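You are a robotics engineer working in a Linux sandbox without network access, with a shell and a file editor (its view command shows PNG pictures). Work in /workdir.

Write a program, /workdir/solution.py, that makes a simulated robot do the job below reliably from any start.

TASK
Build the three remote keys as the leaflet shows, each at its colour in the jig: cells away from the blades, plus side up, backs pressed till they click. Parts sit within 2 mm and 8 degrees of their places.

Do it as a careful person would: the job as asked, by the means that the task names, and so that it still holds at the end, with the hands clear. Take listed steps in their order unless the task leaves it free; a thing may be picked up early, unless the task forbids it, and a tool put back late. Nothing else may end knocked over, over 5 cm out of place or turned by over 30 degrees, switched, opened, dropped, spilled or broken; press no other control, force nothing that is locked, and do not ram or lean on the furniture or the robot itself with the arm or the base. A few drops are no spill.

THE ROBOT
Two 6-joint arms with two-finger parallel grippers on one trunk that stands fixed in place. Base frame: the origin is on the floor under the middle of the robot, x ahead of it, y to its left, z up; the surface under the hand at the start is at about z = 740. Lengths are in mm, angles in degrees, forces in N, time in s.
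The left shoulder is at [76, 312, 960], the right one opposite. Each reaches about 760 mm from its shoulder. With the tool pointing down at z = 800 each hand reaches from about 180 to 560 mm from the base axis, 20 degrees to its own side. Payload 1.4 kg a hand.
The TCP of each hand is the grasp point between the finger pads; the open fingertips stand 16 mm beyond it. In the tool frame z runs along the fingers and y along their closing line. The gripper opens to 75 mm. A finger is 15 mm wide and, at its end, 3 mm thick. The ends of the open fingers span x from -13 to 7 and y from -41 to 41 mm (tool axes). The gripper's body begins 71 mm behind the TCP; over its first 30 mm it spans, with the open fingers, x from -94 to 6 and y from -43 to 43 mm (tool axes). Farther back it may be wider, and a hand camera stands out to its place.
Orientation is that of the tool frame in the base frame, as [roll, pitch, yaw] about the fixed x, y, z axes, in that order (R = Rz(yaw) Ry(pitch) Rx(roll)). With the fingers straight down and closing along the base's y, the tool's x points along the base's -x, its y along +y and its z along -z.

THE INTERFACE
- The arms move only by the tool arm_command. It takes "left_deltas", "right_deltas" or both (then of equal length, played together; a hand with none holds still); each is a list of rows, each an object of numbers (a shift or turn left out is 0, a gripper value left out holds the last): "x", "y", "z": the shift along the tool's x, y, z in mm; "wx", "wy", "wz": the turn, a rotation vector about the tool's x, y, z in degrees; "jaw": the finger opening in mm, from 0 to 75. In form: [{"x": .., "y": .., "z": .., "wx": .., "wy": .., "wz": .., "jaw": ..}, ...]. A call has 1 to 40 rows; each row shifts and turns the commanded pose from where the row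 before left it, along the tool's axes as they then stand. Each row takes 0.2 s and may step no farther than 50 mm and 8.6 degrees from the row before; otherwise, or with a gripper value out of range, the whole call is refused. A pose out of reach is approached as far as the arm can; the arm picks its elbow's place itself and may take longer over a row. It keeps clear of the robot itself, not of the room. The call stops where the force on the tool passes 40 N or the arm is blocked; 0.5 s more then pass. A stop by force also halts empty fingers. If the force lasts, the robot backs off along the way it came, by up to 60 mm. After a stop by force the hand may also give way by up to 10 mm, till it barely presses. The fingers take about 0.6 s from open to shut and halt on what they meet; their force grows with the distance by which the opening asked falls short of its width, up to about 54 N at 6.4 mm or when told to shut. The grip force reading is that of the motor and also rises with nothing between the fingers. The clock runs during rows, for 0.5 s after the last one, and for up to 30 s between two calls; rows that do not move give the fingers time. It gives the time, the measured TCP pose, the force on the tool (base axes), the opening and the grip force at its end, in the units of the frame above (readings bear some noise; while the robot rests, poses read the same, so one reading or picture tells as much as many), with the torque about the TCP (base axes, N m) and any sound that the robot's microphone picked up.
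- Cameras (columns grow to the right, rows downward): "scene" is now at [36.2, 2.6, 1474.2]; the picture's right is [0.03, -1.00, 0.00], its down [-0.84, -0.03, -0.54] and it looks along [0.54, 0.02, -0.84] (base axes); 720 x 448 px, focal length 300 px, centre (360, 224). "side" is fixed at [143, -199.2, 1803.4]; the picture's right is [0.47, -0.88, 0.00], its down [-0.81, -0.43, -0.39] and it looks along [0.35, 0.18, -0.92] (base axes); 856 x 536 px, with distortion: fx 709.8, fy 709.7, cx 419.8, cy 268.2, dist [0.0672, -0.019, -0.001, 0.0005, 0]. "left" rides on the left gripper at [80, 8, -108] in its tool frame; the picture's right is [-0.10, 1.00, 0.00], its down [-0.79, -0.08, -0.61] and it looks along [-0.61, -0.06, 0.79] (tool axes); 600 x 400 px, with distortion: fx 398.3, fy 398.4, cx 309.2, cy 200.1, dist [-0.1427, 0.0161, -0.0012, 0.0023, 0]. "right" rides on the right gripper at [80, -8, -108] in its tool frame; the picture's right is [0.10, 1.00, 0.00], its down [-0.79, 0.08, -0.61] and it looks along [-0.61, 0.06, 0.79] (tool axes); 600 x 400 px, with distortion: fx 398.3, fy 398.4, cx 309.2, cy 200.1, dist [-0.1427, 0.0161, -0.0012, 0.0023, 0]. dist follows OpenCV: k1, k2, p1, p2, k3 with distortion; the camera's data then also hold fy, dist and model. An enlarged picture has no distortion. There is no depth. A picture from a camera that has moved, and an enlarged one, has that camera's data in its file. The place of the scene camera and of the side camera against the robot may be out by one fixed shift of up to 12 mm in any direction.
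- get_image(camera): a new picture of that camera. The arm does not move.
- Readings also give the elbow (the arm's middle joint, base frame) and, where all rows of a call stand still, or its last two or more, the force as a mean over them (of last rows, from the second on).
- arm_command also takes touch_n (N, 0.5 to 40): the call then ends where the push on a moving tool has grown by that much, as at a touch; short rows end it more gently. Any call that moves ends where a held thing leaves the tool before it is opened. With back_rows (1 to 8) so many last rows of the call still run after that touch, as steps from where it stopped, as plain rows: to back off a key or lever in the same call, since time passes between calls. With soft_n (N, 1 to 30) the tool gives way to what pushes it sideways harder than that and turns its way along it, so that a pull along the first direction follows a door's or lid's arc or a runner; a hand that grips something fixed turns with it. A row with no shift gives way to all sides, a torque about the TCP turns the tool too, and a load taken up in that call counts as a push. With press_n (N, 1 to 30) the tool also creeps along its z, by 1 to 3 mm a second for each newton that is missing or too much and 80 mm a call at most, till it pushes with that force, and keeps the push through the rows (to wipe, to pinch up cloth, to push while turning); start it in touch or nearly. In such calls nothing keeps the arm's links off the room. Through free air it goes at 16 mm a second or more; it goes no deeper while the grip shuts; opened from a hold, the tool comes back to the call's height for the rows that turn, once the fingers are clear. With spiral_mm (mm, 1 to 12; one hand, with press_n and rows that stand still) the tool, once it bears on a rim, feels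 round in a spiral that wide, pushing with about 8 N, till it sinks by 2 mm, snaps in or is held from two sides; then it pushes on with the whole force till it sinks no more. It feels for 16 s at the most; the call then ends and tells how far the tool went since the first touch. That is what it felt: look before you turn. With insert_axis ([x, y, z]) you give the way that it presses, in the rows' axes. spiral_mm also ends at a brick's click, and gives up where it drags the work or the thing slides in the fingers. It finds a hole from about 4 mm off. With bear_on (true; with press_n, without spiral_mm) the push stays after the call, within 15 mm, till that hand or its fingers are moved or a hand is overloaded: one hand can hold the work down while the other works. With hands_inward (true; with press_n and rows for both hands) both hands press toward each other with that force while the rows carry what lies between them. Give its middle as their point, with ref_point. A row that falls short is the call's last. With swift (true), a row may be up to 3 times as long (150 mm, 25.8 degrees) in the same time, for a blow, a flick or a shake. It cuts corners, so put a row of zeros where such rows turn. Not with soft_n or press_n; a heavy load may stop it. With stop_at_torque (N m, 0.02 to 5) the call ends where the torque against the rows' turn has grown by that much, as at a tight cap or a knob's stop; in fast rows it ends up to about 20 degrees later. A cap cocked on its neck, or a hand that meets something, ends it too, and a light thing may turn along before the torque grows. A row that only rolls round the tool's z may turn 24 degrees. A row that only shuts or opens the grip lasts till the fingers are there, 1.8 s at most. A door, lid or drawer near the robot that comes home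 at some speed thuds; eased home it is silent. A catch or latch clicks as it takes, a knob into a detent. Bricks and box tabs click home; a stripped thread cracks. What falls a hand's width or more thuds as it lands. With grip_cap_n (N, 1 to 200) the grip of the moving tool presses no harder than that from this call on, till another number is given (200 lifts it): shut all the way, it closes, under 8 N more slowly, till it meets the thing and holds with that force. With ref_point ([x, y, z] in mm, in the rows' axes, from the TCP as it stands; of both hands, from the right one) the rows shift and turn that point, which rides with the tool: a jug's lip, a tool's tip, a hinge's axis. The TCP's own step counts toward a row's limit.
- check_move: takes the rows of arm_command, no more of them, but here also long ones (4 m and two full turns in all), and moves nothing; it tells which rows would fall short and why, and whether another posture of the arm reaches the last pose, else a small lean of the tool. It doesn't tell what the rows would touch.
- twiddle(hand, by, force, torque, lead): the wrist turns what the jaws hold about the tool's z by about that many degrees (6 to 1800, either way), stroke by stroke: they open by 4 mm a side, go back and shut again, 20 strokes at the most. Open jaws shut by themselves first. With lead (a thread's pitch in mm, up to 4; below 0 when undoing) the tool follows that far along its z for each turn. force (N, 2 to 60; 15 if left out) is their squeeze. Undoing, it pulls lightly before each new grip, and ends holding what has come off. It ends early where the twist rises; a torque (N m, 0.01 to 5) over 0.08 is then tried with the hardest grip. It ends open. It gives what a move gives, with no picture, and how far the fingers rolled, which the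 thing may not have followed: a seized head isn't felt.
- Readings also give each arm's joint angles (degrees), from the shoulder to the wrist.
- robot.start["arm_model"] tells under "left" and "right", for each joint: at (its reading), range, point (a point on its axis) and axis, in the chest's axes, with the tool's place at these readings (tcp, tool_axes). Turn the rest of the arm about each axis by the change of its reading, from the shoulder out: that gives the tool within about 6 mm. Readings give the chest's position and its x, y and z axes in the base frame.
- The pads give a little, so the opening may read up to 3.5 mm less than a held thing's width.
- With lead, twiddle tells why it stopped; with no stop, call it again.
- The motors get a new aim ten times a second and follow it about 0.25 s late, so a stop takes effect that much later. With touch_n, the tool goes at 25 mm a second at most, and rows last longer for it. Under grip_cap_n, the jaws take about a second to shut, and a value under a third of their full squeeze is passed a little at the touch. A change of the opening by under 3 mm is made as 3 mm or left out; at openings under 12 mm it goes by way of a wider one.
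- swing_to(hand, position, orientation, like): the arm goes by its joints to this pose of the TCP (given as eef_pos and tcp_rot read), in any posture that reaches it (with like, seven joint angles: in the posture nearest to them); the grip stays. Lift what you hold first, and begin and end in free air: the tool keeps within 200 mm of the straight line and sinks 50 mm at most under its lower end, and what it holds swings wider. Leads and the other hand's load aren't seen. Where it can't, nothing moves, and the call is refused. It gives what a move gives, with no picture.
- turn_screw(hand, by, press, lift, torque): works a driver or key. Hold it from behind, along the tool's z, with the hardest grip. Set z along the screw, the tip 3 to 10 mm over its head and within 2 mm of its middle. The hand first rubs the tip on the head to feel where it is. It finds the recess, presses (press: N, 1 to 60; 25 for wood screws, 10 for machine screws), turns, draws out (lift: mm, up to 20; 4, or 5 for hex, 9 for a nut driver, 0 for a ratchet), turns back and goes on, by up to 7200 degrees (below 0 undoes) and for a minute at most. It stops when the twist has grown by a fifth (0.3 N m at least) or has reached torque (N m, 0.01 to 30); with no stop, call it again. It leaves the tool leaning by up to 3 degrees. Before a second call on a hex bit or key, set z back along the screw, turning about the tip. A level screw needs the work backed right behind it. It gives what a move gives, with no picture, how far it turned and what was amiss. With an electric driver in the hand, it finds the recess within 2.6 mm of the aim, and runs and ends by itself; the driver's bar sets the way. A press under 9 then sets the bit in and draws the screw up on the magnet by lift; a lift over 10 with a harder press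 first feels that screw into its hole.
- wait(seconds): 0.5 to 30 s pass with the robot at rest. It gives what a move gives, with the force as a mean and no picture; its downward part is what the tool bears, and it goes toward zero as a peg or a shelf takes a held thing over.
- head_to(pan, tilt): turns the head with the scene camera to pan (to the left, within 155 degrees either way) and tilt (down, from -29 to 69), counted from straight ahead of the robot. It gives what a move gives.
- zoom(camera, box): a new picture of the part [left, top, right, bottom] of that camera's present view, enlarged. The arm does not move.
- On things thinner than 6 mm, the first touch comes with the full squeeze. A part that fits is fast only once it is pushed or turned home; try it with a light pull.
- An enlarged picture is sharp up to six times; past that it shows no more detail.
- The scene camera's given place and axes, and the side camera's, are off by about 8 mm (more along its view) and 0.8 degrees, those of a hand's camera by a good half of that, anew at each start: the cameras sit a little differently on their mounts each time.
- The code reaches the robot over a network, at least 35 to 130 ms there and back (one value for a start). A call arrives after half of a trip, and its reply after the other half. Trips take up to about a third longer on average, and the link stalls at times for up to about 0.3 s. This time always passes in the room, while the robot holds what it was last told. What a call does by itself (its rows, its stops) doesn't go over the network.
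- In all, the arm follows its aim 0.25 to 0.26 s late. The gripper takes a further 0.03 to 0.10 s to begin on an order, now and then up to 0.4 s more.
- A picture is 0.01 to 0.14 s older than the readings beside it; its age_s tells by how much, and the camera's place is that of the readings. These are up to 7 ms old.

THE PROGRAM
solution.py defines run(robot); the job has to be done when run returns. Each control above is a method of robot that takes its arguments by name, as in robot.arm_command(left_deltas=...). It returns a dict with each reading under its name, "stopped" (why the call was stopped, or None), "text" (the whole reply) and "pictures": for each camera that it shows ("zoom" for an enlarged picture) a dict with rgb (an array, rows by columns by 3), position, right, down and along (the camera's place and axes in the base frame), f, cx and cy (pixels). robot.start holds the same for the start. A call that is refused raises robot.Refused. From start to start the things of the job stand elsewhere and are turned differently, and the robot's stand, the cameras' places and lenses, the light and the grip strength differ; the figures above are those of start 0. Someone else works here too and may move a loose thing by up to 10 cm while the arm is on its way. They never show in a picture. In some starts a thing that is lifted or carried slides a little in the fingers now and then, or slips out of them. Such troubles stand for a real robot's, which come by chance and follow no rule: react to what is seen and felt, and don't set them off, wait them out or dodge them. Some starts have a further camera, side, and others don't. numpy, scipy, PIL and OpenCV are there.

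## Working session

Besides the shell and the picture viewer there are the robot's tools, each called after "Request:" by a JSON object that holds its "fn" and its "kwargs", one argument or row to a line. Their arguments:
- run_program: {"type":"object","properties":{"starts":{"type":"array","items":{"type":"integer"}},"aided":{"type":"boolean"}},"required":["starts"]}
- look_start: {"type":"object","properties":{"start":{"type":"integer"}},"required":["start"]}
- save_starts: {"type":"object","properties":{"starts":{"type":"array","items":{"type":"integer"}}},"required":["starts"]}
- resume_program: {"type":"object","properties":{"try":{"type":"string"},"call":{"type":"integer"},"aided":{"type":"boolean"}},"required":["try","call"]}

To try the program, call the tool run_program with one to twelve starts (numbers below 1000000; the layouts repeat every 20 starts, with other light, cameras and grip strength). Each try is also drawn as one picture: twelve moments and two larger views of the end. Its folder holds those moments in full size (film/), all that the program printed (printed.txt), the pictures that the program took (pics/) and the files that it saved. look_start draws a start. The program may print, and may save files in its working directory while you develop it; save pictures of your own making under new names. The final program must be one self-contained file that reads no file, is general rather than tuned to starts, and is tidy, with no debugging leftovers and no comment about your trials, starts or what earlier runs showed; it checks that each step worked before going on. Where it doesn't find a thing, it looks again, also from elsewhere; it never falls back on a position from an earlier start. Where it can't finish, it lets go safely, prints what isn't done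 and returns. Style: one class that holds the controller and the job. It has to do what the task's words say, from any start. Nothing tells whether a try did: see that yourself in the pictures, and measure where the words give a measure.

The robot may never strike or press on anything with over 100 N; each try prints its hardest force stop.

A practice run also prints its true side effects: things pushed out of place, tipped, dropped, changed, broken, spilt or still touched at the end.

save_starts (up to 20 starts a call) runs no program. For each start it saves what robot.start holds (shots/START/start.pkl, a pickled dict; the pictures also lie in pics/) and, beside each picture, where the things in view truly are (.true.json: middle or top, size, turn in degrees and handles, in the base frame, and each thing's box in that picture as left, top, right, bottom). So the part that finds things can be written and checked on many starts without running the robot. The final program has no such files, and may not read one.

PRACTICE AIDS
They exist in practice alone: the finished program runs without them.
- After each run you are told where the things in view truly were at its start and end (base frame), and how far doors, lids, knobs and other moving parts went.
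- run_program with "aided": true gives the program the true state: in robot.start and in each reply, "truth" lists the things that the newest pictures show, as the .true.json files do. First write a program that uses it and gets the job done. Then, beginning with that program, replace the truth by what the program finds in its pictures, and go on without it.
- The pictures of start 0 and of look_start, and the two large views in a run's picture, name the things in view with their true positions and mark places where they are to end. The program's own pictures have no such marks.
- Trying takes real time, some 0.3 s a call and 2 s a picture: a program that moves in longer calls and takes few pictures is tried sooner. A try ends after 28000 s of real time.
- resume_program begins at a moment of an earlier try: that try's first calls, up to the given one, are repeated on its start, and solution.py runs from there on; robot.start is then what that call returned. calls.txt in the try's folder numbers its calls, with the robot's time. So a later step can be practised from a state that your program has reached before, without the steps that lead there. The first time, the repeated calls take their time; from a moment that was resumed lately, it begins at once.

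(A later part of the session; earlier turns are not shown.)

```bash
cd /workdir && cat src/h_job.py
```

```text
    # ------------------------------------------------------------ handling the parts

    def pick(self, part, seat):
        """Picks the part up. Returns the arm, and the turn by which it can go straight to its seat."""
        if slope(part.pose) > 25:
            self.inspect(part)
        for _ in range(4):
            _, arm, grasp, turn = self.plan(part, seat)
            if arm is None or sum(norm(miss[:3, 3] - top_of(part)) < 35 for miss in self.misses) > 2:
                self.misses = []
                self.inspect(part)
                self.drag(part)
                continue
            self.travel(arm, above(frame(z=5) @ part.pose @ grasp.pose), max(grasp.opening, 45))
            before, form = part.pose, part.shape
            view = self.look(arm, part)
            if part.kind == "cell" and slope(part.pose) < 25:
                part.shape = self.upper_side(arm, view, part)
            if part.shape is not form:
                form, part.spread = part.shape, FREE
                self.look(arm, part)
                part.shape = form if part.kind == "cell" else part.shape
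            elif norm(offset(before, part.pose)) < 12:
                break
        else:
            raise RuntimeError(f"a {part.kind} can't be gripped where it lies")
        self.misses.append(part.pose @ grasp.pose)  # a grasp counts as a miss till the part is lifted
        self.glide(arm, [frame(z=15) @ part.pose @ grasp.pose], 10, grasp.opening)
        self.look(arm, part)
        side = min((grasp.opening - grasp.width) / 4, 1.2)
        self.servo(arm, frame(z=8) @ part.pose @ grasp.pose, [1.5, 1.5, 2, 2, 2, 2])
        self.look(arm, part)
        if norm(offset(before, part.pose)) > 20:
            raise RuntimeError(f"a {part.kind} has moved")
        for slack in (1, 1.3, 1.6):
            if not self.servo(arm, part.pose @ grasp.pose, slack * np.array([side, side, 0.6, 1.2, 2, 2]), calls=12):
                break
            self.look(arm, part)
        tool, arm.width = self.tool(arm), grasp.width
        self.set_jaw(arm, grasp.width - (5.5 if part.kind == "board" else 3.5))
        if not -2.5 < self.reading[arm.hand + "_opening"] - grasp.width < 1.5:
            part.spread = FREE
            self.set_jaw(arm, grasp.opening + 3)
            raise RuntimeError(f"the fingers have missed a {part.kind}")
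        middle = inv(tool) @ part.pose @ [grasp.x, 0, 0, 1]
        arm.part, arm.hold = part, frame(y=-middle[1]) @ inv(tool) @ part.pose
        self.rise(arm)
        self.look(arm)
        self.misses.pop()
        return arm, turn

    def bring(self, arm, colour, place, tolerance, rounds, calls):
        """Moves the held part to that place against its seat, till a new picture finds it there."""
        for i in range(rounds):
            goal = self.seat_of(arm.part.kind, colour) @ place @ inv(arm.hold)
            if not self.servo(arm, goal, (1 + 0.15 * i) * np.array(tolerance), arm.hold[:, 3], calls):
                break
            self.look(arm, colour=colour)

    def tuck_in(self, arm, colour, turn):
        """Dips one corner of the held part into its seat, and draws it against the walls there."""
        m, shallow = MIRROR[arm.hand], arm.part.kind == "back"
        lean, gap = (0.9, 0.3) if shallow else (1.3, 0.9)
        slant = frame(roll=2 * lean * m, pitch=-lean) @ frame(yaw=turn)
        self.bring(arm, colour, frame(gap, gap * m, MOUTH + 3.5) @ slant, [0.8, 0.8, 1.5, 1, 0.7, 0.6], 4, 12)
        self.bring(arm, colour, frame(gap, gap * m, MOUTH) @ slant, [1.5, 1.5, 1.3, 2, 2, 2], 1, 3)
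        seat, point = self.seat_of(arm.part.kind, colour), arm.hold[:, 3]
        corner, place = seat @ frame(-1.8, -1.8 * m, 1.2), inv(seat) @ self.tool(arm) @ point
        for pull in np.arange(0.5, 3, 0.4):
            self.push(arm, seat[:3, :3] @ [-pull, -m * pull, -3], point, corner @ slant @ inv(arm.hold))
            before, place = place, inv(seat) @ self.tool(arm) @ point
            short, still = max(place[0], m * place[1]), norm(place - before) < 0.4
            if (still and pull > 1.5 and short < 0) if shallow else place[2] < 2 and (still or short < -0.5):
                break
        self.log("tucked %.1f" % pull, fm(place[:3]))  #D
        if shallow:
            self.push(arm, seat[:3, :3] @ [-1, -m, -5], point, corner @ frame(yaw=turn) @ inv(arm.hold))

    def press(self, arm, point):
        """Presses a back down, harder and harder till it clicks, and then right home."""
        force = 8
        while force <= (22 if self.clicked else self.hardest_push):
            self.push(arm, [0, 0, -force], point)
            self.log("pressed" if self.clicked and "snap" in str(self.reading.get("heard")) else "push", force, fm(self.reading[arm.hand + "_ft_force"]))  #D
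            force += 6 if self.clicked else 3

    def snap_on(self, arm, colour, turn):
        """Sets the held back on its shell and presses it home. Without a click, the cell is to be checked anew."""
        self.clicked = False
        self.tuck_in(arm, colour, turn)
        self.set_jaw(arm, arm.width - 8)
        self.press(arm, arm.hold[:, 3])
        self.push(arm, [0, 0, -2], arm.hold[:, 3])
        self.look(arm)
        if not self.clicked:
            self.hardest_push = min(self.hardest_push + 3, 32)
            del self.built[colour]["cell"]
            raise RuntimeError(f"the {colour} back doesn't click")

    def let_go(self, arm, gap):
        part, arm.part = arm.part, None
        part.pose, part.spread = self.tool(arm) @ arm.hold, FREE
        self.set_jaw(arm, arm.width + gap)
        if self.reading[arm.hand + "_opening"] < arm.width + 0.3:
            self.set_jaw(arm, arm.width + gap + 3)
        self.rise(arm)

    def free_places(self, part):
        """Places on the table in front of the jig where no other part lies."""
        taken = [other.last if other.pose is None else top_of(other) for other in self.parts if other is not part]
        places = [(self.jig.pose @ [-160 if part.kind == "shell" else -135, y - self.jig.pose[1, 3], 0, 1])[:2]
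                  for y in range(-150, 151, 50)]
        rooms = [min([95] + [norm(place - spot[:2]) for spot in taken if spot is not None]) for place in places]
        return [place for place, room in zip(places, rooms) if room == max(rooms)]

    def turn_over(self, arm):
        """Stands the held part on edge and lets it go on the move; a second pass tips a cell that still stands."""
        part, best = arm.part, (np.inf, None)
        radius = (sum(part.shape.size[:2]) - arm.width) / 2
        for place in self.free_places(part):
            for yaw in (-90, -60, 60, 90):
                ends = [frame(*place, TABLE + 4 + 1.1 * radius, yaw=yaw) @ pointing_down(way, 0, 0, 0, 42 + radius / 2)
                        @ frame(z=-TIP[2]) for way in (35 + radius, -50)]
                cost = sum(self.strain(arm, end) + self.crowding(frame(z=8) @ end, 30, part) for end in ends)
                best = min(best, (cost + 0.1 * abs(place[1]), place, ends), key=lambda option: option[0])
        if best[1] is None:
            raise RuntimeError(f"there is no place to turn a {part.kind} over")
        _, place, (start, end) = best
        self.travel(arm, above(start, CARRY_HEIGHT + radius - 10))
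        self.look(arm)
        self.servo(arm, start, [6, 6, 2, 3, 3, 5], calls=6)
        arm.part, part.shape, part.pose, part.last = None, part.faces[0], None, np.r_[place, TABLE + part.shape.size[3]]
        if part.kind == "cell":
            self.glide(arm, [end], 25, arm.width + 12, 2)
            self.travel(arm, above(start), 6)
            self.servo(arm, frame(z=-2) @ start, [3, 3, 2, 3, 3, 5], calls=6)
            self.glide(arm, [frame(z=-2) @ end], 12)
        else:
            self.send(arm, [arm.aim + self.reach(arm, end) - self.joints(arm)], arm.width + 12, 2)
        if not self.search(part, False):
            raise RuntimeError(f"a {part.kind} was lost in turning it over")

    def set_down(self, arm, seat):
        """Lays the held part flat on a free place in front of the jig, to be gripped anew."""
        part, options = arm.part, []
        handy = -60 * MIRROR[arm.hand] if overturned(part) else heading(seat)
        for x, y in self.free_places(part):
            for turn in range(-180, 180, 15):
                wrong = {"cell": 0, "back": 90 - abs(abs(turn) - 90)}.get(part.kind, abs(turn))
                flat = frame(x, y, TABLE, yaw=handy + turn) @ inv(arm.hold)
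                for lean in range(-48, 49, 12):
                    tool = flat @ frame(z=16, pitch=lean) @ frame(z=-16)
                    options.append((0.3 * wrong + 2 * abs(lean) + 0.1 * abs(y - 0.5 * seat[1, 3]), tool))
        best = np.inf, None
        for cost, tool in sorted(options, key=lambda option: option[0]):
            cost += 0.5 * self.strain(arm, tool) if cost < best[0] else 0
            cost += self.crowding(frame(z=5) @ tool, arm.width, part) if cost < best[0] else 0
            best = min(best, (cost, tool), key=lambda option: option[0])
        if best[1] is None:
            raise RuntimeError("there is no place to set a part down")
        goal = best[1] @ arm.hold
        self.travel(arm, above(frame(z=10) @ best[1]))
        for height, tolerance in ((12, [4, 4, 3, 3, 3, 4]), (0, [4, 4, 0.8, 1.5, 1.5, 4])):
            self.look(arm)
            tool = goal @ inv(arm.hold)
            self.servo(arm, frame(z=TABLE + height - lowest(arm, tool)) @ tool, tolerance, arm.hold[:, 3], 6)
        self.let_go(arm, 8)
        part.pose = frame(*part.pose[:2, 3], TABLE, yaw=heading(part.pose))
        self.inspect(part)

    def seat_of(self, kind, colour):
        """The pose that a part has in the finished key."""
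        built = self.built[colour]
        if kind == "shell":
            return self.nests[colour]
        if kind == "cell":
            return built["board"].pose @ frame(HOLDER_X, 0, BOARD_TOP)
        return built["shell"].pose @ frame(z=SHELL_FLOOR if kind == "board" else SHELL_RIM - BACK_LIP)

    def fetch(self, part, colour):
        """Gets the part into a hand that can take it to its seat, and takes it above that.

        Fingers that reach below a back's edge would catch the shell, so such a back is gripped anew.
        """
        for tries in range(5):
            seat = self.seat_of(part.kind, colour)
            arm, turn = self.pick(part, seat)
            overhang = BACK_LIP - fingertips(inv(arm.hold), arm.width)[:, 2].min()
            if turn is None or (part.kind == "back" and overhang > 0.4 + 0.4 * tries):
                self.set_down(arm, seat)
            elif overturned(part):
                self.turn_over(arm)
            else:
                self.travel(arm, above(frame(z=10) @ seat @ frame(yaw=turn) @ inv(arm.hold), CARRY_HEIGHT + 5))
                return arm, turn
        raise RuntimeError(f"no grasp takes a {part.kind} to its place")

    def check_seat(self, arm, colour):
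        """Makes sure that what the held part goes into is still there."""
        view = self.look(arm, colour=colour)
        base = self.built[colour].get("board" if arm.part.kind == "cell" else "shell")
        if base and is_gone(view, base, view.others):
            self.lose(base)
            raise RuntimeError(f"the {base.kind} of the {colour} key has left its place")

    def insert(self, arm, colour, turn):
        """Puts the held part into its seat and lets it go."""
        part = arm.part
        self.check_seat(arm, colour)
        self.glide(arm, [self.seat_of(part.kind, colour) @ frame(z=MOUTH + 10, yaw=turn) @ inv(arm.hold)], 10)
        self.look(arm, colour=colour)
        if part.kind == "cell":
            self.bring(arm, colour, frame(z=MOUTH + 2.9, yaw=turn), [0.35, 0.35, 1.3, 4, 4, 10], 5, 10)
        elif part.kind == "back":
            self.snap_on(arm, colour, turn)
        else:
            self.tuck_in(arm, colour, turn)
            self.push(arm, [0, 0, -0.5], arm.hold[:, 3])
        self.let_go(arm, RELEASE_GAPS[part.kind])

    def misfit(self, part, colour):
        """Shift and turn of a part against its seat."""
        step = inv(self.seat_of(part.kind, colour)) @ part.pose
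        period = {"cell": 0.001, "back": 180}.get(part.kind, 360)
        return np.r_[step[:3, 3], (heading(step) + period / 2) % period - period / 2]

    def at_seat(self, part, colour):
        return not overturned(part) and np.all(abs(self.misfit(part, colour)) < 6)

    def view_from(self, arm, place, turn=0.0):
        """Takes the open hand to where its camera looks down on a place, turned aside by that angle."""
        for backs in ((10, 45), (90,)):
            poses = [above(pointing_down(*place[:2], JIG_TOP, bearing(arm.hand, place), tilt) @ frame(yaw=-turn)
                           @ frame(back), CARRY_HEIGHT + 5 + 0.6 * tilt * abs(np.sin(np.radians(turn))))
                     for tilt in range(0, 50, 8) for back in backs]
            pose = min(poses, key=lambda pose: self.strain(arm, pose))
            if self.strain(arm, pose) < np.inf:
                self.travel(arm, pose, 75)
                return

    def inspect(self, part):
        """Looks at a loose part from near by; at a steep one from the side that its face is turned to."""
        arm = self.nearest_arm(top_of(part))
        x, y, _, _ = frame(yaw=-bearing(arm.hand, top_of(part))) @ part.pose[:, 2]
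        self.view_from(arm, top_of(part), np.clip(np.degrees(np.arctan2(-y, 0.3 - x)), -75, 75))
        self.look(arm, part)

    def seated(self, arm, part, colour, lean):
        """Looks for a part at its seat, and tells whether it lies in it, leaning no more than that."""
        self.view_from(arm, self.seat_of(part.kind, colour)[:3, 3])
        part.spread = FREE
        view = self.look(arm, colour=colour)
        seat, others = self.seat_of(part.kind, colour), [other for other in view.others if other is not part]
        flat, free = SimpleNamespace(**vars(part)), SimpleNamespace(**vars(part))
        draws = self.rng.normal(size=(4000, 6))
        share = match(view, flat, others, seat @ twist(draws[:300] * SEATED), SEATED, 2, 2)
        free_share = match(view, free, others, seat @ frame(z=1.5) @ twist(draws * ASKEW), ASKEW, 2, 4)
        self.log("SEATED?", part.kind, fm([*self.misfit(free, colour), slope(free.pose)]), "flat", fm(self.misfit(flat, colour)[[0, 1, 3]]), "%.2f %.2f" % (share, free_share))  #D
        margin = 0.1 if part.kind == "board" else 0.35
        level = share > free_share - (margin if slope(free.pose) < lean else 0.02)
        sits = level and share > GOOD_MATCH and np.all(abs(self.misfit(flat, colour)) < [LEEWAY[part.kind]] * 3 + [3])
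        if sits or free_share > GOOD_MATCH:
            part.pose, part.spread = (flat.pose, FLAT) if sits else (free.pose, SEEN)
        else:
            view = self.look(arm, part)
        if part.kind == "cell" and slope(part.pose) < 25:
            part.shape = self.upper_side(arm, view, part)
        if part.kind == "shell" and blade_vote(view, part, others) < -12:
            part.pose = part.pose @ frame(yaw=180)
        return sits and self.at_seat(part, colour)

    def touch_pose(self, arm, spot):
        """The easiest pose in which the shut fingers rest on a spot. Rolled aside, they reach farther."""
        m, way = MIRROR[arm.hand], bearing(arm.hand, spot)
        plain, rolled = frame(-5.2, 0, -TIP[2]), frame(yaw=80 * m) @ frame(-5.2, 2.7 * m, -TIP[2])
        for grip, tilts in ((plain, np.linspace(8, 42, 9)), (rolled, (36, 39, 42)), (rolled, (45, 48))):
            pose = min((pointing_down(*spot[:3], way, tilt) @ grip for tilt in tilts),
                       key=lambda pose: self.strain(arm, pose))
            if self.strain(arm, pose) < np.inf:
                break
        return pose

    def touch(self, arm, spot):
        """Sets the shut fingers lightly on a spot, and returns their point of touch."""
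        tool = self.touch_pose(arm, spot)
        point = inv(tool) @ spot
        self.travel(arm, above(frame(z=10) @ tool), 0)
        self.glide(arm, [frame(z=14) @ tool], 10)
        self.look(arm)
        self.servo(arm, frame(z=3) @ tool, [1.2, 1.2, 1.2, 3, 3, 5], point, 12)
        self.push(arm, [0, 0, -1], point, tool)
        self.push(arm, [0, 0, -4], point)
        return point

    def rub(self, arm, point, way):
        """Draws the touching fingers that way, pulling harder while they stick."""
        along, start, pull = way / norm(way), self.tool(arm), 1.0
        gone = 0
        while gone < norm(way) and pull < 5:
            goal = frame(*along * (gone + np.clip((norm(way) - gone) / 3, 1, 6))) @ start
            self.push(arm, pull * along - [0, 0, 4], point, goal)
            before, gone = gone, ((self.tool(arm) - start) @ point)[:3] @ along
            pull += 0.4 * (gone < before + 1)

    def drag(self, part):
        """Slides a part that can't be gripped where it lies toward a place where it can."""
        pose, rim, options = part.pose, rim_of(part, 2.5), []
        others = [thing for thing in self.things() if thing is not part]
        overlap = max(max(depth_inside(other, apply(pose, rim)).max() for other in others), 0)
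        for angle in range(0, 360, 45):
            for distance in (12, 25, 38, 50):
                way = (frame(yaw=angle) @ frame(distance))[:3, 3]
                part.pose = frame(*way) @ pose
                if any(depth_inside(other, apply(part.pose, rim)).max() > overlap + 0.5 for other in others):
                    break
                options.append((min(self.plan(part, None)[0], 500 + abs(part.pose[0, 3] - 380)) + 0.3 * distance, way))
        part.pose = pose
        way = min(options, key=lambda option: option[0], default=(0, np.array([-10, 0, 0])))[1]
        ahead = np.clip(way @ pose[:3, :2], [-20, -6], [20, 6]) * (part.kind == "back")
        spot = pose @ frame(*ahead) @ [*part.shape.touch, 1]
        arm = self.nearest_arm(spot)
        try:
            point = self.touch(arm, spot)
        finally:
            self.lose(part)
            self.phantoms.append((part.kind, part.last))
        self.rub(arm, point, way)
        self.push(arm, [0, 0, 0])
        part.last = part.last + way
        if not self.search(part, False):
            raise RuntimeError(f"a {part.kind} was lost in dragging")

    def topple(self, part):
        """Sweeps the shut fingers across what looks most like a lost part that stands on its edge."""
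        matches = self.standing_matches(self.head_view(), part)
        share, pose = max(matches, key=lambda found: found[0], default=(0, None))
        if share > 0.7:
            arm, height = self.nearest_arm(pose[:3, 3]), part.shape.size[1] - 4
            self.swept.append(pose[:3, 3])
            sweeps = [[self.touch_pose(arm, pose @ [0, side * y, height, 1]) for y in (-22, -5, 12)]
                      for side in (1, -1)]
            costs = [sum(self.strain(arm, tool) + self.crowding(frame(z=-5) @ tool, 0) for tool in sweep)
                     for sweep in sweeps]
            if min(costs) < np.inf:
                start, _, end = sweeps[np.argmin(costs)]
                self.travel(arm, above(start, CARRY_HEIGHT + 15), 0)
                self.look(arm)
                self.servo(arm, start, [2, 2, 1.5, 3, 3, 5], calls=8)
                self.glide(arm, [end], 6)
                part.last = (pose @ [0, 0, part.shape.size[3], 1])[:3]

    def nudge(self, arm, part, colour, astray, force):
        """Rubs a part that has stuck on the rim of its seat toward that seat, and presses it down."""
        gap = (self.seat_of(part.kind, colour) - part.pose)[:2, 3]
        way = np.r_[gap + 10 * part.pose[:2, 2], 0] + 1e-6
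        point = self.touch(arm, part.pose @ [*part.shape.touch, 1])
        if astray:
            self.rub(arm, point, way / norm(way) * (norm(gap) + (1 if part.kind == "cell" else 4)))
        self.push(arm, [0, 0, -force], point)
        if colour in self.closed and not self.clicked:
            self.press(arm, point)
        self.log("rubbed", fm((inv(self.seat_of(part.kind, colour)) @ self.tool(arm) @ point)[:3]))  #D
        self.push(arm, [0, 0, 0])

    def nearest_arm(self, place):
        return self.arms["left" if place[1] > 0 else "right"]

    def prepare(self):
        self.note(self.robot.head_to(pan=0, tilt=57))
        self.survey()
        for arm in self.arms.values():
            self.calibrate(arm)

    def loose_parts(self):
        placed = [id(part) for key in self.built.values() for part in key.values()]
        return [part for part in self.parts if id(part) not in placed]

    def suits(self, part, colour):
        """Shells and backs go by their colour. Any board or cell will do that isn't at another key's open seat."""
        if part.kind in ("shell", "back"):
            return part.tint == colour
        return part.pose is None or not any(self.at_seat(part, other) for other, key in self.built.items()
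                                            if other != colour and len(key) == ORDER.index(part.kind))

    def choose(self, kind, colour):
        """The loose part for this seat that is there already, or easiest to take there."""
        fitting = [part for part in self.loose_parts() if part.kind == kind and self.suits(part, colour)]
        for part in fitting:
            if part.pose is None:
                self.search(part, all(other.pose is None for other in fitting))
        known, seat = [part for part in fitting if part.pose is not None], self.seat_of(kind, colour)
        if not known:
            self.phantoms = []
            if fitting:
                self.topple(fitting[0])
            raise RuntimeError(f"a {kind} is nowhere to be seen")
        return min(known, key=lambda part: 0 if self.at_seat(part, colour) else self.plan(part, seat)[0])

    def search(self, part, everywhere):
        """Looks for a part with the hands' cameras, where it is likely and then all over, till it is seen twice."""
        last, tray = part.last, self.fixtures[1 if part.kind in ("shell", "cell") else 2]
        likely = (tray.pose @ [60, 0, 0, 1] if last is None else last)[:2]
        views = [((fixture.pose @ [x, 0, 0, 1])[:2], 0) for x in (60, -60, 160) for fixture in self.fixtures]
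        views += [((self.jig.pose @ [0, 130 * side, 0, 1])[:2], -60 * side) for side in (1, -1)]
        views.sort(key=lambda view: norm(view[0] - likely))
        for place, turn in [(likely, turn) for turn in (0, 50, -50)] + views * everywhere:
            arm = self.nearest_arm(place)
            self.view_from(arm, place, turn + self.rng.uniform(-15, 15))
            view = self.look(arm)
            if self.find(view, part, view.others) and self.attempt(self.inspect, part):
                return True
            part.pose, part.last = None, last
        return False

    def clear_way(self, part, colour):
        """Moves other loose parts off the part's seat, and from where the fingers go beside it."""
        points = np.vstack([part.shape.edges[:, :3], np.array(outline(50, 56, 0, 3, "white"))[:, :3]])
        points = np.vstack([apply(self.seat_of(part.kind, colour) @ frame(z=z), points) for z in (0, 3, 6)])
        for other in self.loose_parts():
            if other is not part and other.pose is not None and depth_inside(other, points).max() > -2.5:
                arm, _ = self.pick(other, None)
                self.set_down(arm, self.jig.pose @ frame(y=-400 * MIRROR[arm.hand]))

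    def settle(self, arm, part, colour):
        """Works on a part at its seat till it is seen to lie in it. A cell is pressed in any case."""
        small = part.kind == "cell"
        for nudges in range(5):
            lean = 4.5 + 0.7 * nudges if small else 90 if colour in self.closed else 1.5
            sits = self.seated(arm, part, colour, lean)
            if sits and (nudges or not small):
                self.built[colour][part.kind] = part
                return True
            if nudges == 4 or not self.at_seat(part, colour):
                return False
            self.nudge(arm, part, colour, not sits, 11 + 4 * nudges if small else 6)

    def fit_part(self, kind, colour):
        """Puts a part of this kind into the key. Once the back has clicked, the key counts as one shell."""
        part = self.choose(kind, colour)
        if kind != "back" and self.at_seat(part, colour) and self.settle(self.nearest_arm(top_of(part)), part, colour):
            return
        self.clear_way(part, colour)
        arm, turn = self.fetch(part, colour)
        self.insert(arm, colour, turn)
        if kind == "back":
            if not self.clicked:
                raise RuntimeError(f"the {colour} back has come off again")
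            key, self.built[colour] = self.built[colour], {}
            self.parts = [other for other in self.parts if id(other) not in map(id, (key["board"], key["cell"], part))]
            self.closed.add(colour)
            part = key["shell"]
            part.shape = key_shape(colour)
            part.faces = part.shape, part.faces[1]
        if not self.settle(arm, part, colour):
            raise RuntimeError(f"the {part.kind} of the {colour} key doesn't go home")

    def recover(self):
        """Gets the hands empty after a step went wrong, and looks where everything is."""
        for arm in self.arms.values():
            if arm.part and not self.holds(arm):
                self.lose(arm.part)
                arm.part.last[2] = JIG_TOP + SHELL_RIM
                arm.part = None
            if arm.part:
                self.set_down(arm, self.jig.pose)
        self.survey()

    def withdraw(self, arm):
        """Lays down what the hand still holds, right where it is, and takes the hand clear."""
        if arm.part:
            drop = lowest(arm, self.tool(arm)) - self.ground(*arm.part.pose[:2, 3]) - 3
            self.attempt(self.glide, arm, [frame(z=-drop) @ self.tool(arm)], 3)
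            self.let_go(arm, 8)
        self.park(arm)

    def open_steps(self):
        return [(kind, colour) for kind in ORDER for colour in COLOURS
                if kind not in self.built[colour] and (kind == "shell" or colour not in self.closed)]

    def attempt(self, action, *arguments):
        """Runs an action, and tells whether it went through."""
        try:
            action(*arguments)
        except (RuntimeError, ValueError, self.robot.Refused) as trouble:
            print(f"{action.__name__}: {trouble}")
            return False
        return True

    def build(self):
        failures, given_up = dict.fromkeys(self.open_steps(), 0), set()
        ready = any(self.attempt(self.prepare) for _ in range(3))
        while ready and (steps := [step for step in self.open_steps() if step[1] not in given_up]):
            kind, colour = min(steps, key=lambda step: (ORDER.index(step[0]), failures[step] // 2))
            if not self.attempt(self.fit_part, kind, colour):
                failures[kind, colour] += 1
                if failures[kind, colour] == PATIENCE:
                    given_up.add(colour)
                ready = any(self.attempt(self.recover) for _ in range(PATIENCE))
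            elif kind not in dict(self.open_steps()):
                self.attempt(self.survey)
        for arm in self.arms.values():
            self.attempt(self.withdraw, arm)
        for kind, colour in self.open_steps():
            print(f"not done: the {kind} of the {colour} key")
```

```bash
cd /workdir && cat src/g_plan.py src/e_arm.py src/a_geometry.py
```

```text
    # ------------------------------------------------------------ choosing a grasp

    def strain(self, arm, tool):
        """How awkward a pose and the way down to it are for the arm; infinite if out of reach."""
        joints = [self.solve(arm, tool)]
        joints.append(None if joints[0] is None else self.solve(arm, above(frame(z=10) @ tool)))
        if joints[1] is None:
            return np.inf
        elbow, folded = sorted(q[2] for q in joints)
        room = min(np.minimum(q - JOINT_RANGE[:, 0], JOINT_RANGE[:, 1] - q).min() for q in joints)
        at_trunk = any(q[0] > 71.5 or norm((forward(arm.hand, q) @ CAMERA)[:2]) < 215 for q in joints)
        if elbow < 30 or room < 8 or at_trunk:
            return np.inf
        return (180 - slope(tool) + 0.1 * abs(joints[0][5]) + max(65 - elbow, 0) ** 2 / 30 + max(20 - room, 0)
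                + 10 * max(folded - 140, 0))

    def crowding(self, tool, opening, skip=None):
        """How near the hand comes to anything but what is right under it; infinite if it would run into it."""
        points = [(x, sign * (opening / 2 + y), z) for z, rear, thickness in FINGER_ROOM
                  for x in np.linspace(rear, 5.8, 4) for y in (0, thickness) for sign in (1, -1)]
        points += [(x, y, z) for x, z, side in HAND_ROOM for y in range(-side, side + 1, 4)]
        points = apply(tool, np.array(points))
        gap = min([points[:, 2].min() + 2.5 - TABLE]
                  + [-depth_inside(thing, points + [0, 0, 2.5 * (thing.shape.size != PLUS_UP.size)]).max()
                     for thing in self.things() if thing is not skip])
        return np.inf if gap < 0.3 else 15 * max(2.3 - gap, 0)

    def grasps(self, part, cramped):
        """Ways to grip the part, and whether it can then go on to its seat (if upside down: be turned over)."""
        lean, small = slope(part.pose), part.kind == "cell"
        room = 4 if cramped else 5 if part.kind == "board" else 9
        tilts = [*np.arange(-5 * round(lean / 5) - 5, 48 + lean, 5)]
        if overturned(part) and (inv(self.jig.pose) @ part.pose)[0, 3] < -95:
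            tilts.append(TURNING_TILT)
        grips = GRIPS["overturned board" if part.kind == "board" and overturned(part) else part.kind]
        for x, top, depth, width, turns, direct in grips:
            depth = (depth + 2 * (small and lean > 15)) * (0.6 if cramped > 1 else 1)
            direct = direct and (part.spread is FLAT or not small)
            for turn, tilt in product(turns, tilts):
                if lean < 72 and abs((part.pose @ frame(yaw=turn))[2, 1]) < (0.2 if small else 0.45):
                    along, angle = np.clip(tilt / 10, -2.5, 2.5), np.radians(abs(tilt))
                    bite = max((depth - (5.2 - abs(along)) * np.sin(angle)) / max(np.cos(angle), 0.7), 1.5)
                    pose = pointing_down(x, 0, top, turn, tilt) @ frame(-along, 0, bite - TIP[2])
                    turning = tilt == TURNING_TILT and (part.kind != "shell" or turn == 0)
                    yield SimpleNamespace(pose=pose, x=x, width=width, opening=min(max(width + room, 13), 75),
                                          direct=direct and (turning or not overturned(part)))

    def plan(self, part, seat, cramped=0):
        """The best arm and grasp for the part, and by what turn it goes on to its seat, if it can."""
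        turns = {"cell": range(0, 360, 15), "back": (0, 180)}.get(part.kind, (0,))
        options = []
        for grasp in self.grasps(part, cramped):
            tool = part.pose @ grasp.pose
            for arm in self.arms.values():
                if inverse(arm.hand, tool @ frame(z=-25)) is not None or inverse(arm.hand, tool) is not None:
                    cost = (self.strain(arm, tool) + 15 * (grasp.width > 60) + 40 * (grasp.width < 10)
                            + 20 * abs(tool[2, 1]) + 20 * sum(norm(offset(tool, miss)) < 25 for miss in self.misses))
                    options.append((cost, arm, grasp))
        best = np.inf, None, None, None
        for cost, arm, grasp in sorted(options, key=lambda option: option[0]):
            if cost < best[0]:
                cost += self.crowding(part.pose @ grasp.pose, grasp.opening, part)
            if cost < best[0]:
                ways = [(90, None)]
                if seat is not None and grasp.direct and overturned(part):
                    ways = [(0, 0)]
                elif seat is not None and grasp.direct and 180 - slope(grasp.pose) < FITTING_TILTS[part.kind]:
                    ways += [(1.5 * self.strain(arm, seat @ frame(yaw=turn) @ grasp.pose), turn) for turn in turns]
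                extra, turn = min(ways, key=lambda way: way[0])
                if cost + extra < best[0]:
                    best = cost + extra, arm, grasp, turn
        return self.plan(part, seat, cramped + 1) if best[1] is None and cramped < 2 else best

    # ------------------------------------------------------------ where a hand truly is

    def new_arm(self, hand):
        """An arm's state. Its bias tells how the true pose differs from the one that is read."""
        motors = self.motors(hand)
        return SimpleNamespace(hand=hand, aim=motors, motors=motors, slack=np.zeros(6), lag=JOINT_LAG.copy(),
                               jaw=self.reading[hand + "_opening"], mount=None, part=None, hold=None, width=0,
                               bias=np.zeros(len(BIAS_SIZES)), doubt=np.diag(BIAS_SIZES ** 2), looked_at=None)

    def motors(self, hand):
        """The angles that the motors read, made finer by the reading of the TCP."""
        q = np.delete(self.reading[hand + "_joint angles"], 2).astype(float)
        pose = forward(hand, q)
        rates = pose[:3, :3] @ jacobian(hand, q)[:3]
        miss = self.reading[hand + "_eef_pos"] - pose[:3, 3]
        return q + rates.T @ np.linalg.solve(rates @ rates.T + 4 * np.eye(3), miss)

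    def listen(self, reply):
        """Keeps track of whether a back has last snapped on or popped off."""
        heard = str(reply.get("heard"))
        if "snap" in heard or "pop" in heard:
            self.clicked = heard.rfind("snap") > heard.rfind("pop")

    def note(self, reply):
        """Takes in the readings of a move."""
        self.reading = reply
        self.listen(reply)
        for arm in self.arms.values():
            motors = self.motors(arm.hand)
            arm.slack, arm.motors = np.clip(arm.slack + motors - arm.motors, -JOINT_PLAY, JOINT_PLAY), motors

    def joints(self, arm):
        """The angles of the links, which trail their motors."""
        return arm.motors - arm.slack - JOINT_FLEX * (arm.aim - arm.motors)

    def tool(self, arm, q=None, bias=None):
        """The true pose of the fingers at joint angles q (by default those of now)."""
        q = self.joints(arm) if q is None else q
        zero, stand, wrist, play, sag = np.split(arm.bias if bias is None else bias, [6, 12, 18, 24])
        droop = np.r_[0, sag * np.sin(np.radians(np.cumsum(q[1:4]))), 0, 0]
        return (frame(500, 0, TABLE) @ twist(stand) @ frame(-500, 0, -TABLE)
                @ forward(arm.hand, q + zero + droop) @ twist(wrist + play))

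    def gripper(self, arm, pose):
        return SimpleNamespace(shape=gripper_shape(max(self.reading[arm.hand + "_opening"], 0)), pose=pose)

    def find_fingers(self, arm, picture):
        """Measures where the hand's camera sits against the fingers."""
        read = frame(*self.reading[arm.hand + "_eef_pos"], *self.reading[arm.hand + "_tcp_rot"])
        view = make_view(picture, inv(read) @ camera_pose(picture), self.gains[arm.hand])
        fingers = self.gripper(arm, None)
        draws = twist(self.rng.normal(size=(12000, 6)) * [8, 7, 8, 0, 0, 0])
        if match(view, fingers, [], draws, np.array([8, 8, 8, 0.2, 0.2, 0.2]), 2) > 0.7:
            arm.mount = inv(fingers.pose) @ view.camera

    def locate_hand(self, arm, picture):
        """Fits the hand's camera to the things that it shows, and learns the arm's bias from that."""
        q = self.joints(arm)
        if arm.looked_at is not None:
            keep = np.ones(len(BIAS_SIZES))
            keep[18:24] = 0.9 * np.exp(-norm(q - arm.looked_at) / 40)
            arm.bias = arm.bias * keep
            arm.doubt = arm.doubt * np.outer(keep, keep) + np.diag(BIAS_SIZES ** 2 * (1 - keep ** 2))
        arm.looked_at = q
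        tool = self.tool(arm, q)
        rates = np.array([offset(tool, self.tool(arm, q, arm.bias + 0.01 * e)) / 0.01
                          for e in np.eye(len(BIAS_SIZES))]).T
        doubt = rates @ arm.doubt @ rates.T
        spread = np.linalg.cholesky(doubt)
        view = make_view(picture, tool @ arm.mount, self.gains[arm.hand])
        around = [thing for thing in self.things() if thing is not arm.part]

        def blockers():
            now = view.camera @ inv(arm.mount)
            held = [SimpleNamespace(shape=arm.part.shape, pose=now @ arm.hold)] if arm.part else []
            return [self.gripper(arm, now)] + held

        def attempt(start):
            view.camera = start @ arm.mount
            copies = [SimpleNamespace(**vars(thing)) for thing in around]
            marks = [copy for copy, edges in zip(copies, seen) if len(edges) > 8]
            others = copies + blockers()
            information = refine(view, marks, [mark.spread / 4 for mark in marks], others, start, spread,
                                 (8, 5, 3, 2, 2))
            shares, counts = np.array([agreement(view, mark, others) for mark in marks]).T
            return shares @ counts, counts.sum(), information, view.camera

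        seen = [seen_edges(view, thing, around + blockers()) if thing.spread is not FREE else [] for thing in around]
        view.located = False
        if max(map(len, seen)) < 20:
            return view
        tries = [attempt(tool)]
        if tries[0][0] < 0.7 * tries[0][1]:
            edges = np.vstack([np.c_[apply(thing.pose, e[:, :3]), e[:, 3:6] @ thing.pose[:3, :3].T, e[:, 6:9],
                                     0 * e[:, 9], e[:, 10]] for thing, e in zip(around, seen) if len(e)])
            draws = np.zeros((1, 6))
            for scale, level in ((1.3, 8), (0.3, 4)):
                draws = np.resize(draws, (6000, 6)) + scale * self.rng.normal(size=(6000, 6)) @ spread.T
                draws = draws[best_guesses(view, edges, inv(tool @ twist(draws) @ arm.mount), level, 4, 150)]
            tries += [attempt(tool @ twist(draw)) for draw in draws]
        hits, count, information, camera = max(tries, key=lambda result: result[0])
        view.located = hits > max(0.4 * count, 20)
        view.share = hits / max(count, 1), count, len(tries)  #D
        if view.located:
            gain = arm.doubt @ rates.T
            for _ in range(3):
                arm.bias = arm.bias + gain @ np.linalg.solve(doubt, offset(self.tool(arm, q), camera @ inv(arm.mount)))
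            arm.doubt = arm.doubt - gain @ information @ inv(np.eye(6) + doubt @ information) @ gain.T
        view.camera = self.tool(arm, q) @ arm.mount
        return view

    def look(self, arm, part=None, colour=None):
        """Takes a picture with the hand's camera: finds the hand, its hold, a loose part and a key in it."""
        reply = self.robot.get_image(camera=arm.hand)
        self.listen(reply)
        picture = reply["pictures"][arm.hand]
        if arm.part:
            self.check_hold(arm, picture)
        view = self.locate_hand(arm, picture)
        tool = self.tool(arm)
        if arm.part:
            arm.part.pose = tool @ arm.hold
        view.others = self.things() + [self.gripper(arm, tool)]
        if colour and view.located:
            self.follow(view, self.built[colour])
        if part and not self.track(view, part, (tool @ TIP)[2] < top_of(part)[2] + 8):
            self.phantoms.append((part.kind, part.last))
            raise RuntimeError(f"a {part.kind} is not where it was")
        return view

    def upper_side(self, arm, view, cell):
        """Tells the cell's plus side from its blank minus side by the print, in an enlarged picture."""
        middle, half = project(view, apply(inv(view.camera), top_of(cell)))[0], view.size / 9
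        middle = np.clip(middle, half, view.size - half)
        picture = self.robot.zoom(camera=arm.hand, box=np.r_[middle - half, middle + half].tolist())["pictures"]["zoom"]
        close = make_view(picture, view.camera, self.gains[arm.hand])
        self.log("INK %.3f o%.2f" % (ink(close, cell), openness(close, cell.pose)), [t["tilt"] for t in sorted(self.robot.truth or [], key=lambda t: norm(t["centre"] - cell.pose[:3, 3]) if "cell" in t["name"] else 1e9)[:1]]); self.zooms[self.robot.n] = picture, view.camera, self.gains[arm.hand], cell.pose  #D
        return PLUS_UP if ink(close, cell) > 0.05 else MINUS_UP

    def holds(self, arm):
        """Whether something keeps the fingers from shutting as far as they were told."""
        return self.reading[arm.hand + "_opening"] > arm.jaw + 1

    def check_hold(self, arm, picture):
        """Measures how the part sits in the fingers, unless it is seen edge-on."""
        if not self.holds(arm):
            raise RuntimeError(f"a {arm.part.kind} has left the fingers")
        view, fingers = make_view(picture, arm.mount, self.gains[arm.hand]), [self.gripper(arm, np.eye(4))]
        small = arm.part.kind == "cell"
        if openness(view, arm.hold) < (0.3 if small else 0.1):
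            return
        held = SimpleNamespace(shape=dim_shape(arm.part), pose=arm.hold)
        refine(view, [held], [HELD / 6], fingers, reaches=(3, 2, 2))
        share, arm.hold = agreement(view, held, fingers)[0], held.pose
        if share < 0.85:
            poses = arm.hold @ twist(self.rng.normal(size=(3000, 6)) * HELD * (2 if share < 0.5 else 0.7))
            spread, margin = (HELD / 2, 0.2) if small else (HELD, 0.06)
            if match(view, held, fingers, poses, spread, 2, 3) > max(share + margin, 0.45):
                arm.hold = held.pose
        held.pose = arm.hold; view.share = agreement(view, held, fingers)[0]; self.held_view = view, held, fingers  #D

    def calibrate(self, arm):
        """Shows the fingers to the hand's camera against the jig, and finds the hand for the first time."""
        for x in (25, 5, 45, -15):
            spot = (self.jig.pose @ [x, -40 * MIRROR[arm.hand], 0, 1])[:3]
            poses = [pointing_down(*spot, bearing(arm.hand, spot), tilt) @ frame(95, 0, -135)
                     for tilt in (8, 15, 22, 28)]
            self.travel(arm, min(poses, key=lambda pose: self.strain(arm, pose)), 70)
            picture = self.robot.get_image(camera=arm.hand)["pictures"][arm.hand]
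            self.find_fingers(arm, picture)
            view = None if arm.mount is None else self.locate_hand(arm, picture)
            if view and view.located:
                self.balance(arm.hand, view, [self.gripper(arm, self.tool(arm))])
                return
        raise RuntimeError(f"the {arm.hand} hand's camera can't be placed")

"""Builds three remote keys in their jig: shells, boards, cells, then backs pressed till they click.

Everything is located by fitting edge models of the parts to the pictures. The head camera gives the
layout; the hand cameras give the exact places, the hold on a part, and the error of the arm's own
readings. Units are mm, degrees and N; poses are 4x4 matrices.
"""
from itertools import chain, product
from types import SimpleNamespace

import cv2
import numpy as np
from numpy.linalg import inv, norm
from scipy.spatial import ConvexHull
from scipy.spatial.transform import Rotation

# ---------------------------------------------------------------- poses and the arm

MIRROR = {"right": 1, "left": -1}
JOINT_RANGE = np.array([[-148, 173], [-88, 118], [2, 175], [-88, 88], [2, 178], [-118, 118]])


def frame(x=0.0, y=0.0, z=0.0, roll=0.0, pitch=0.0, yaw=0.0):
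    angles = np.radians([roll, pitch, yaw])
    (cr, cp, cy), (sr, sp, sy) = np.cos(angles), np.sin(angles)
    return np.array([[cy * cp, cy * sp * sr - sy * cr, cy * sp * cr + sy * sr, x],
                     [sy * cp, sy * sp * sr + cy * cr, sy * sp * cr - cy * sr, y],
                     [-sp, cp * sr, cp * cr, z],
                     [0, 0, 0, 1]])


def twist(vector):
    """Pose (or poses) from a shift and a rotation vector."""
    vector = np.asarray(vector, float)
    pose = np.tile(np.eye(4), vector.shape[:-1] + (1, 1))
    pose[..., :3, :3] = Rotation.from_rotvec(vector[..., 3:], degrees=True).as_matrix()
    pose[..., :3, 3] = vector[..., :3]
    return pose


def offset(a, b):
    """Shift and rotation vector that lead from pose a to pose b, in the axes of a."""
    step = inv(a) @ b
    return np.r_[step[:3, 3], Rotation.from_matrix(step[:3, :3]).as_rotvec(degrees=True)]


def apply(pose, points):
    return points @ np.swapaxes(pose[..., :3, :3], -1, -2) + pose[..., None, :3, 3]


def heading(pose):
    return np.degrees(np.arctan2(pose[1, 0] - pose[0, 1], pose[0, 0] + pose[1, 1]))


def slope(pose):
    return np.degrees(np.arccos(np.clip(pose[2, 2], -1, 1)))


def forward(hand, q):
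    """Pose of the TCP at the six joint angles q."""
    m = MIRROR[hand]
    return (frame(60, -300 * m, 960, yaw=m * q[0]) @ frame(20, pitch=q[1]) @ frame(z=264, pitch=q[2])
            @ frame(-60, 0, 245, pitch=q[3]) @ frame(z=74, roll=m * q[4])
            @ frame(roll=-90 * m, pitch=q[5]) @ frame(44, 0, 166.3))


def inverse(hand, pose):
    """Joint angles for a pose of the TCP, or None where it is out of reach."""
    m = MIRROR[hand]
    wrist = (pose @ [-44, 0, -166.3, 1])[:3] - [60, -300 * m, 960]
    swing = np.degrees(np.arctan2(wrist[1], wrist[0]))
    local = frame(yaw=-swing) @ pose
    pitch = np.degrees(np.arctan2(local[0, 2], local[2, 2])) % 360
    side = np.degrees(np.arccos(np.clip(m * local[1, 2], -1, 1)))
    rest = frame(roll=m * side, pitch=pitch).T @ local @ frame(roll=90 * m)
    out = norm(wrist[:2]) - 20 - 74 * np.sin(np.radians(pitch))
    up = wrist[2] - 74 * np.cos(np.radians(pitch))
    upper, lower = 264, np.hypot(60, 245)
    cosine = (out ** 2 + up ** 2 - upper ** 2 - lower ** 2) / (2 * upper * lower)
    if abs(cosine) > 0.997:
        return None
    bend = np.arccos(cosine)
    shoulder = np.degrees(np.arctan2(out, up) - np.arctan2(lower * np.sin(bend), upper + lower * cosine))
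    elbow = np.degrees(bend + np.arctan2(60, 245))
    q = np.array([m * swing, shoulder, elbow, pitch - shoulder - elbow, side,
                  np.degrees(np.arctan2(rest[0, 2], rest[0, 0]))])
    return q if np.all((q > JOINT_RANGE[:, 0] + 2) & (q < JOINT_RANGE[:, 1] - 2)) else None


def jacobian(hand, q):
    """Shift and turn of the tool, in its own axes, for one degree of each joint."""
    pose = forward(hand, q)
    return np.array([offset(pose, forward(hand, q + 0.01 * e)) / 0.01 for e in np.eye(6)]).T


def bearing(hand, place):
    return np.degrees(np.arctan2(place[1] + 300 * MIRROR[hand], place[0] - 60))


def pointing_down(x, y, z, yaw=0.0, tilt=0.0):
    """A tool pose; with a tilt the fingers lean forward, about their closing line."""
    return frame(x, y, z, pitch=180 - tilt, yaw=yaw)
```

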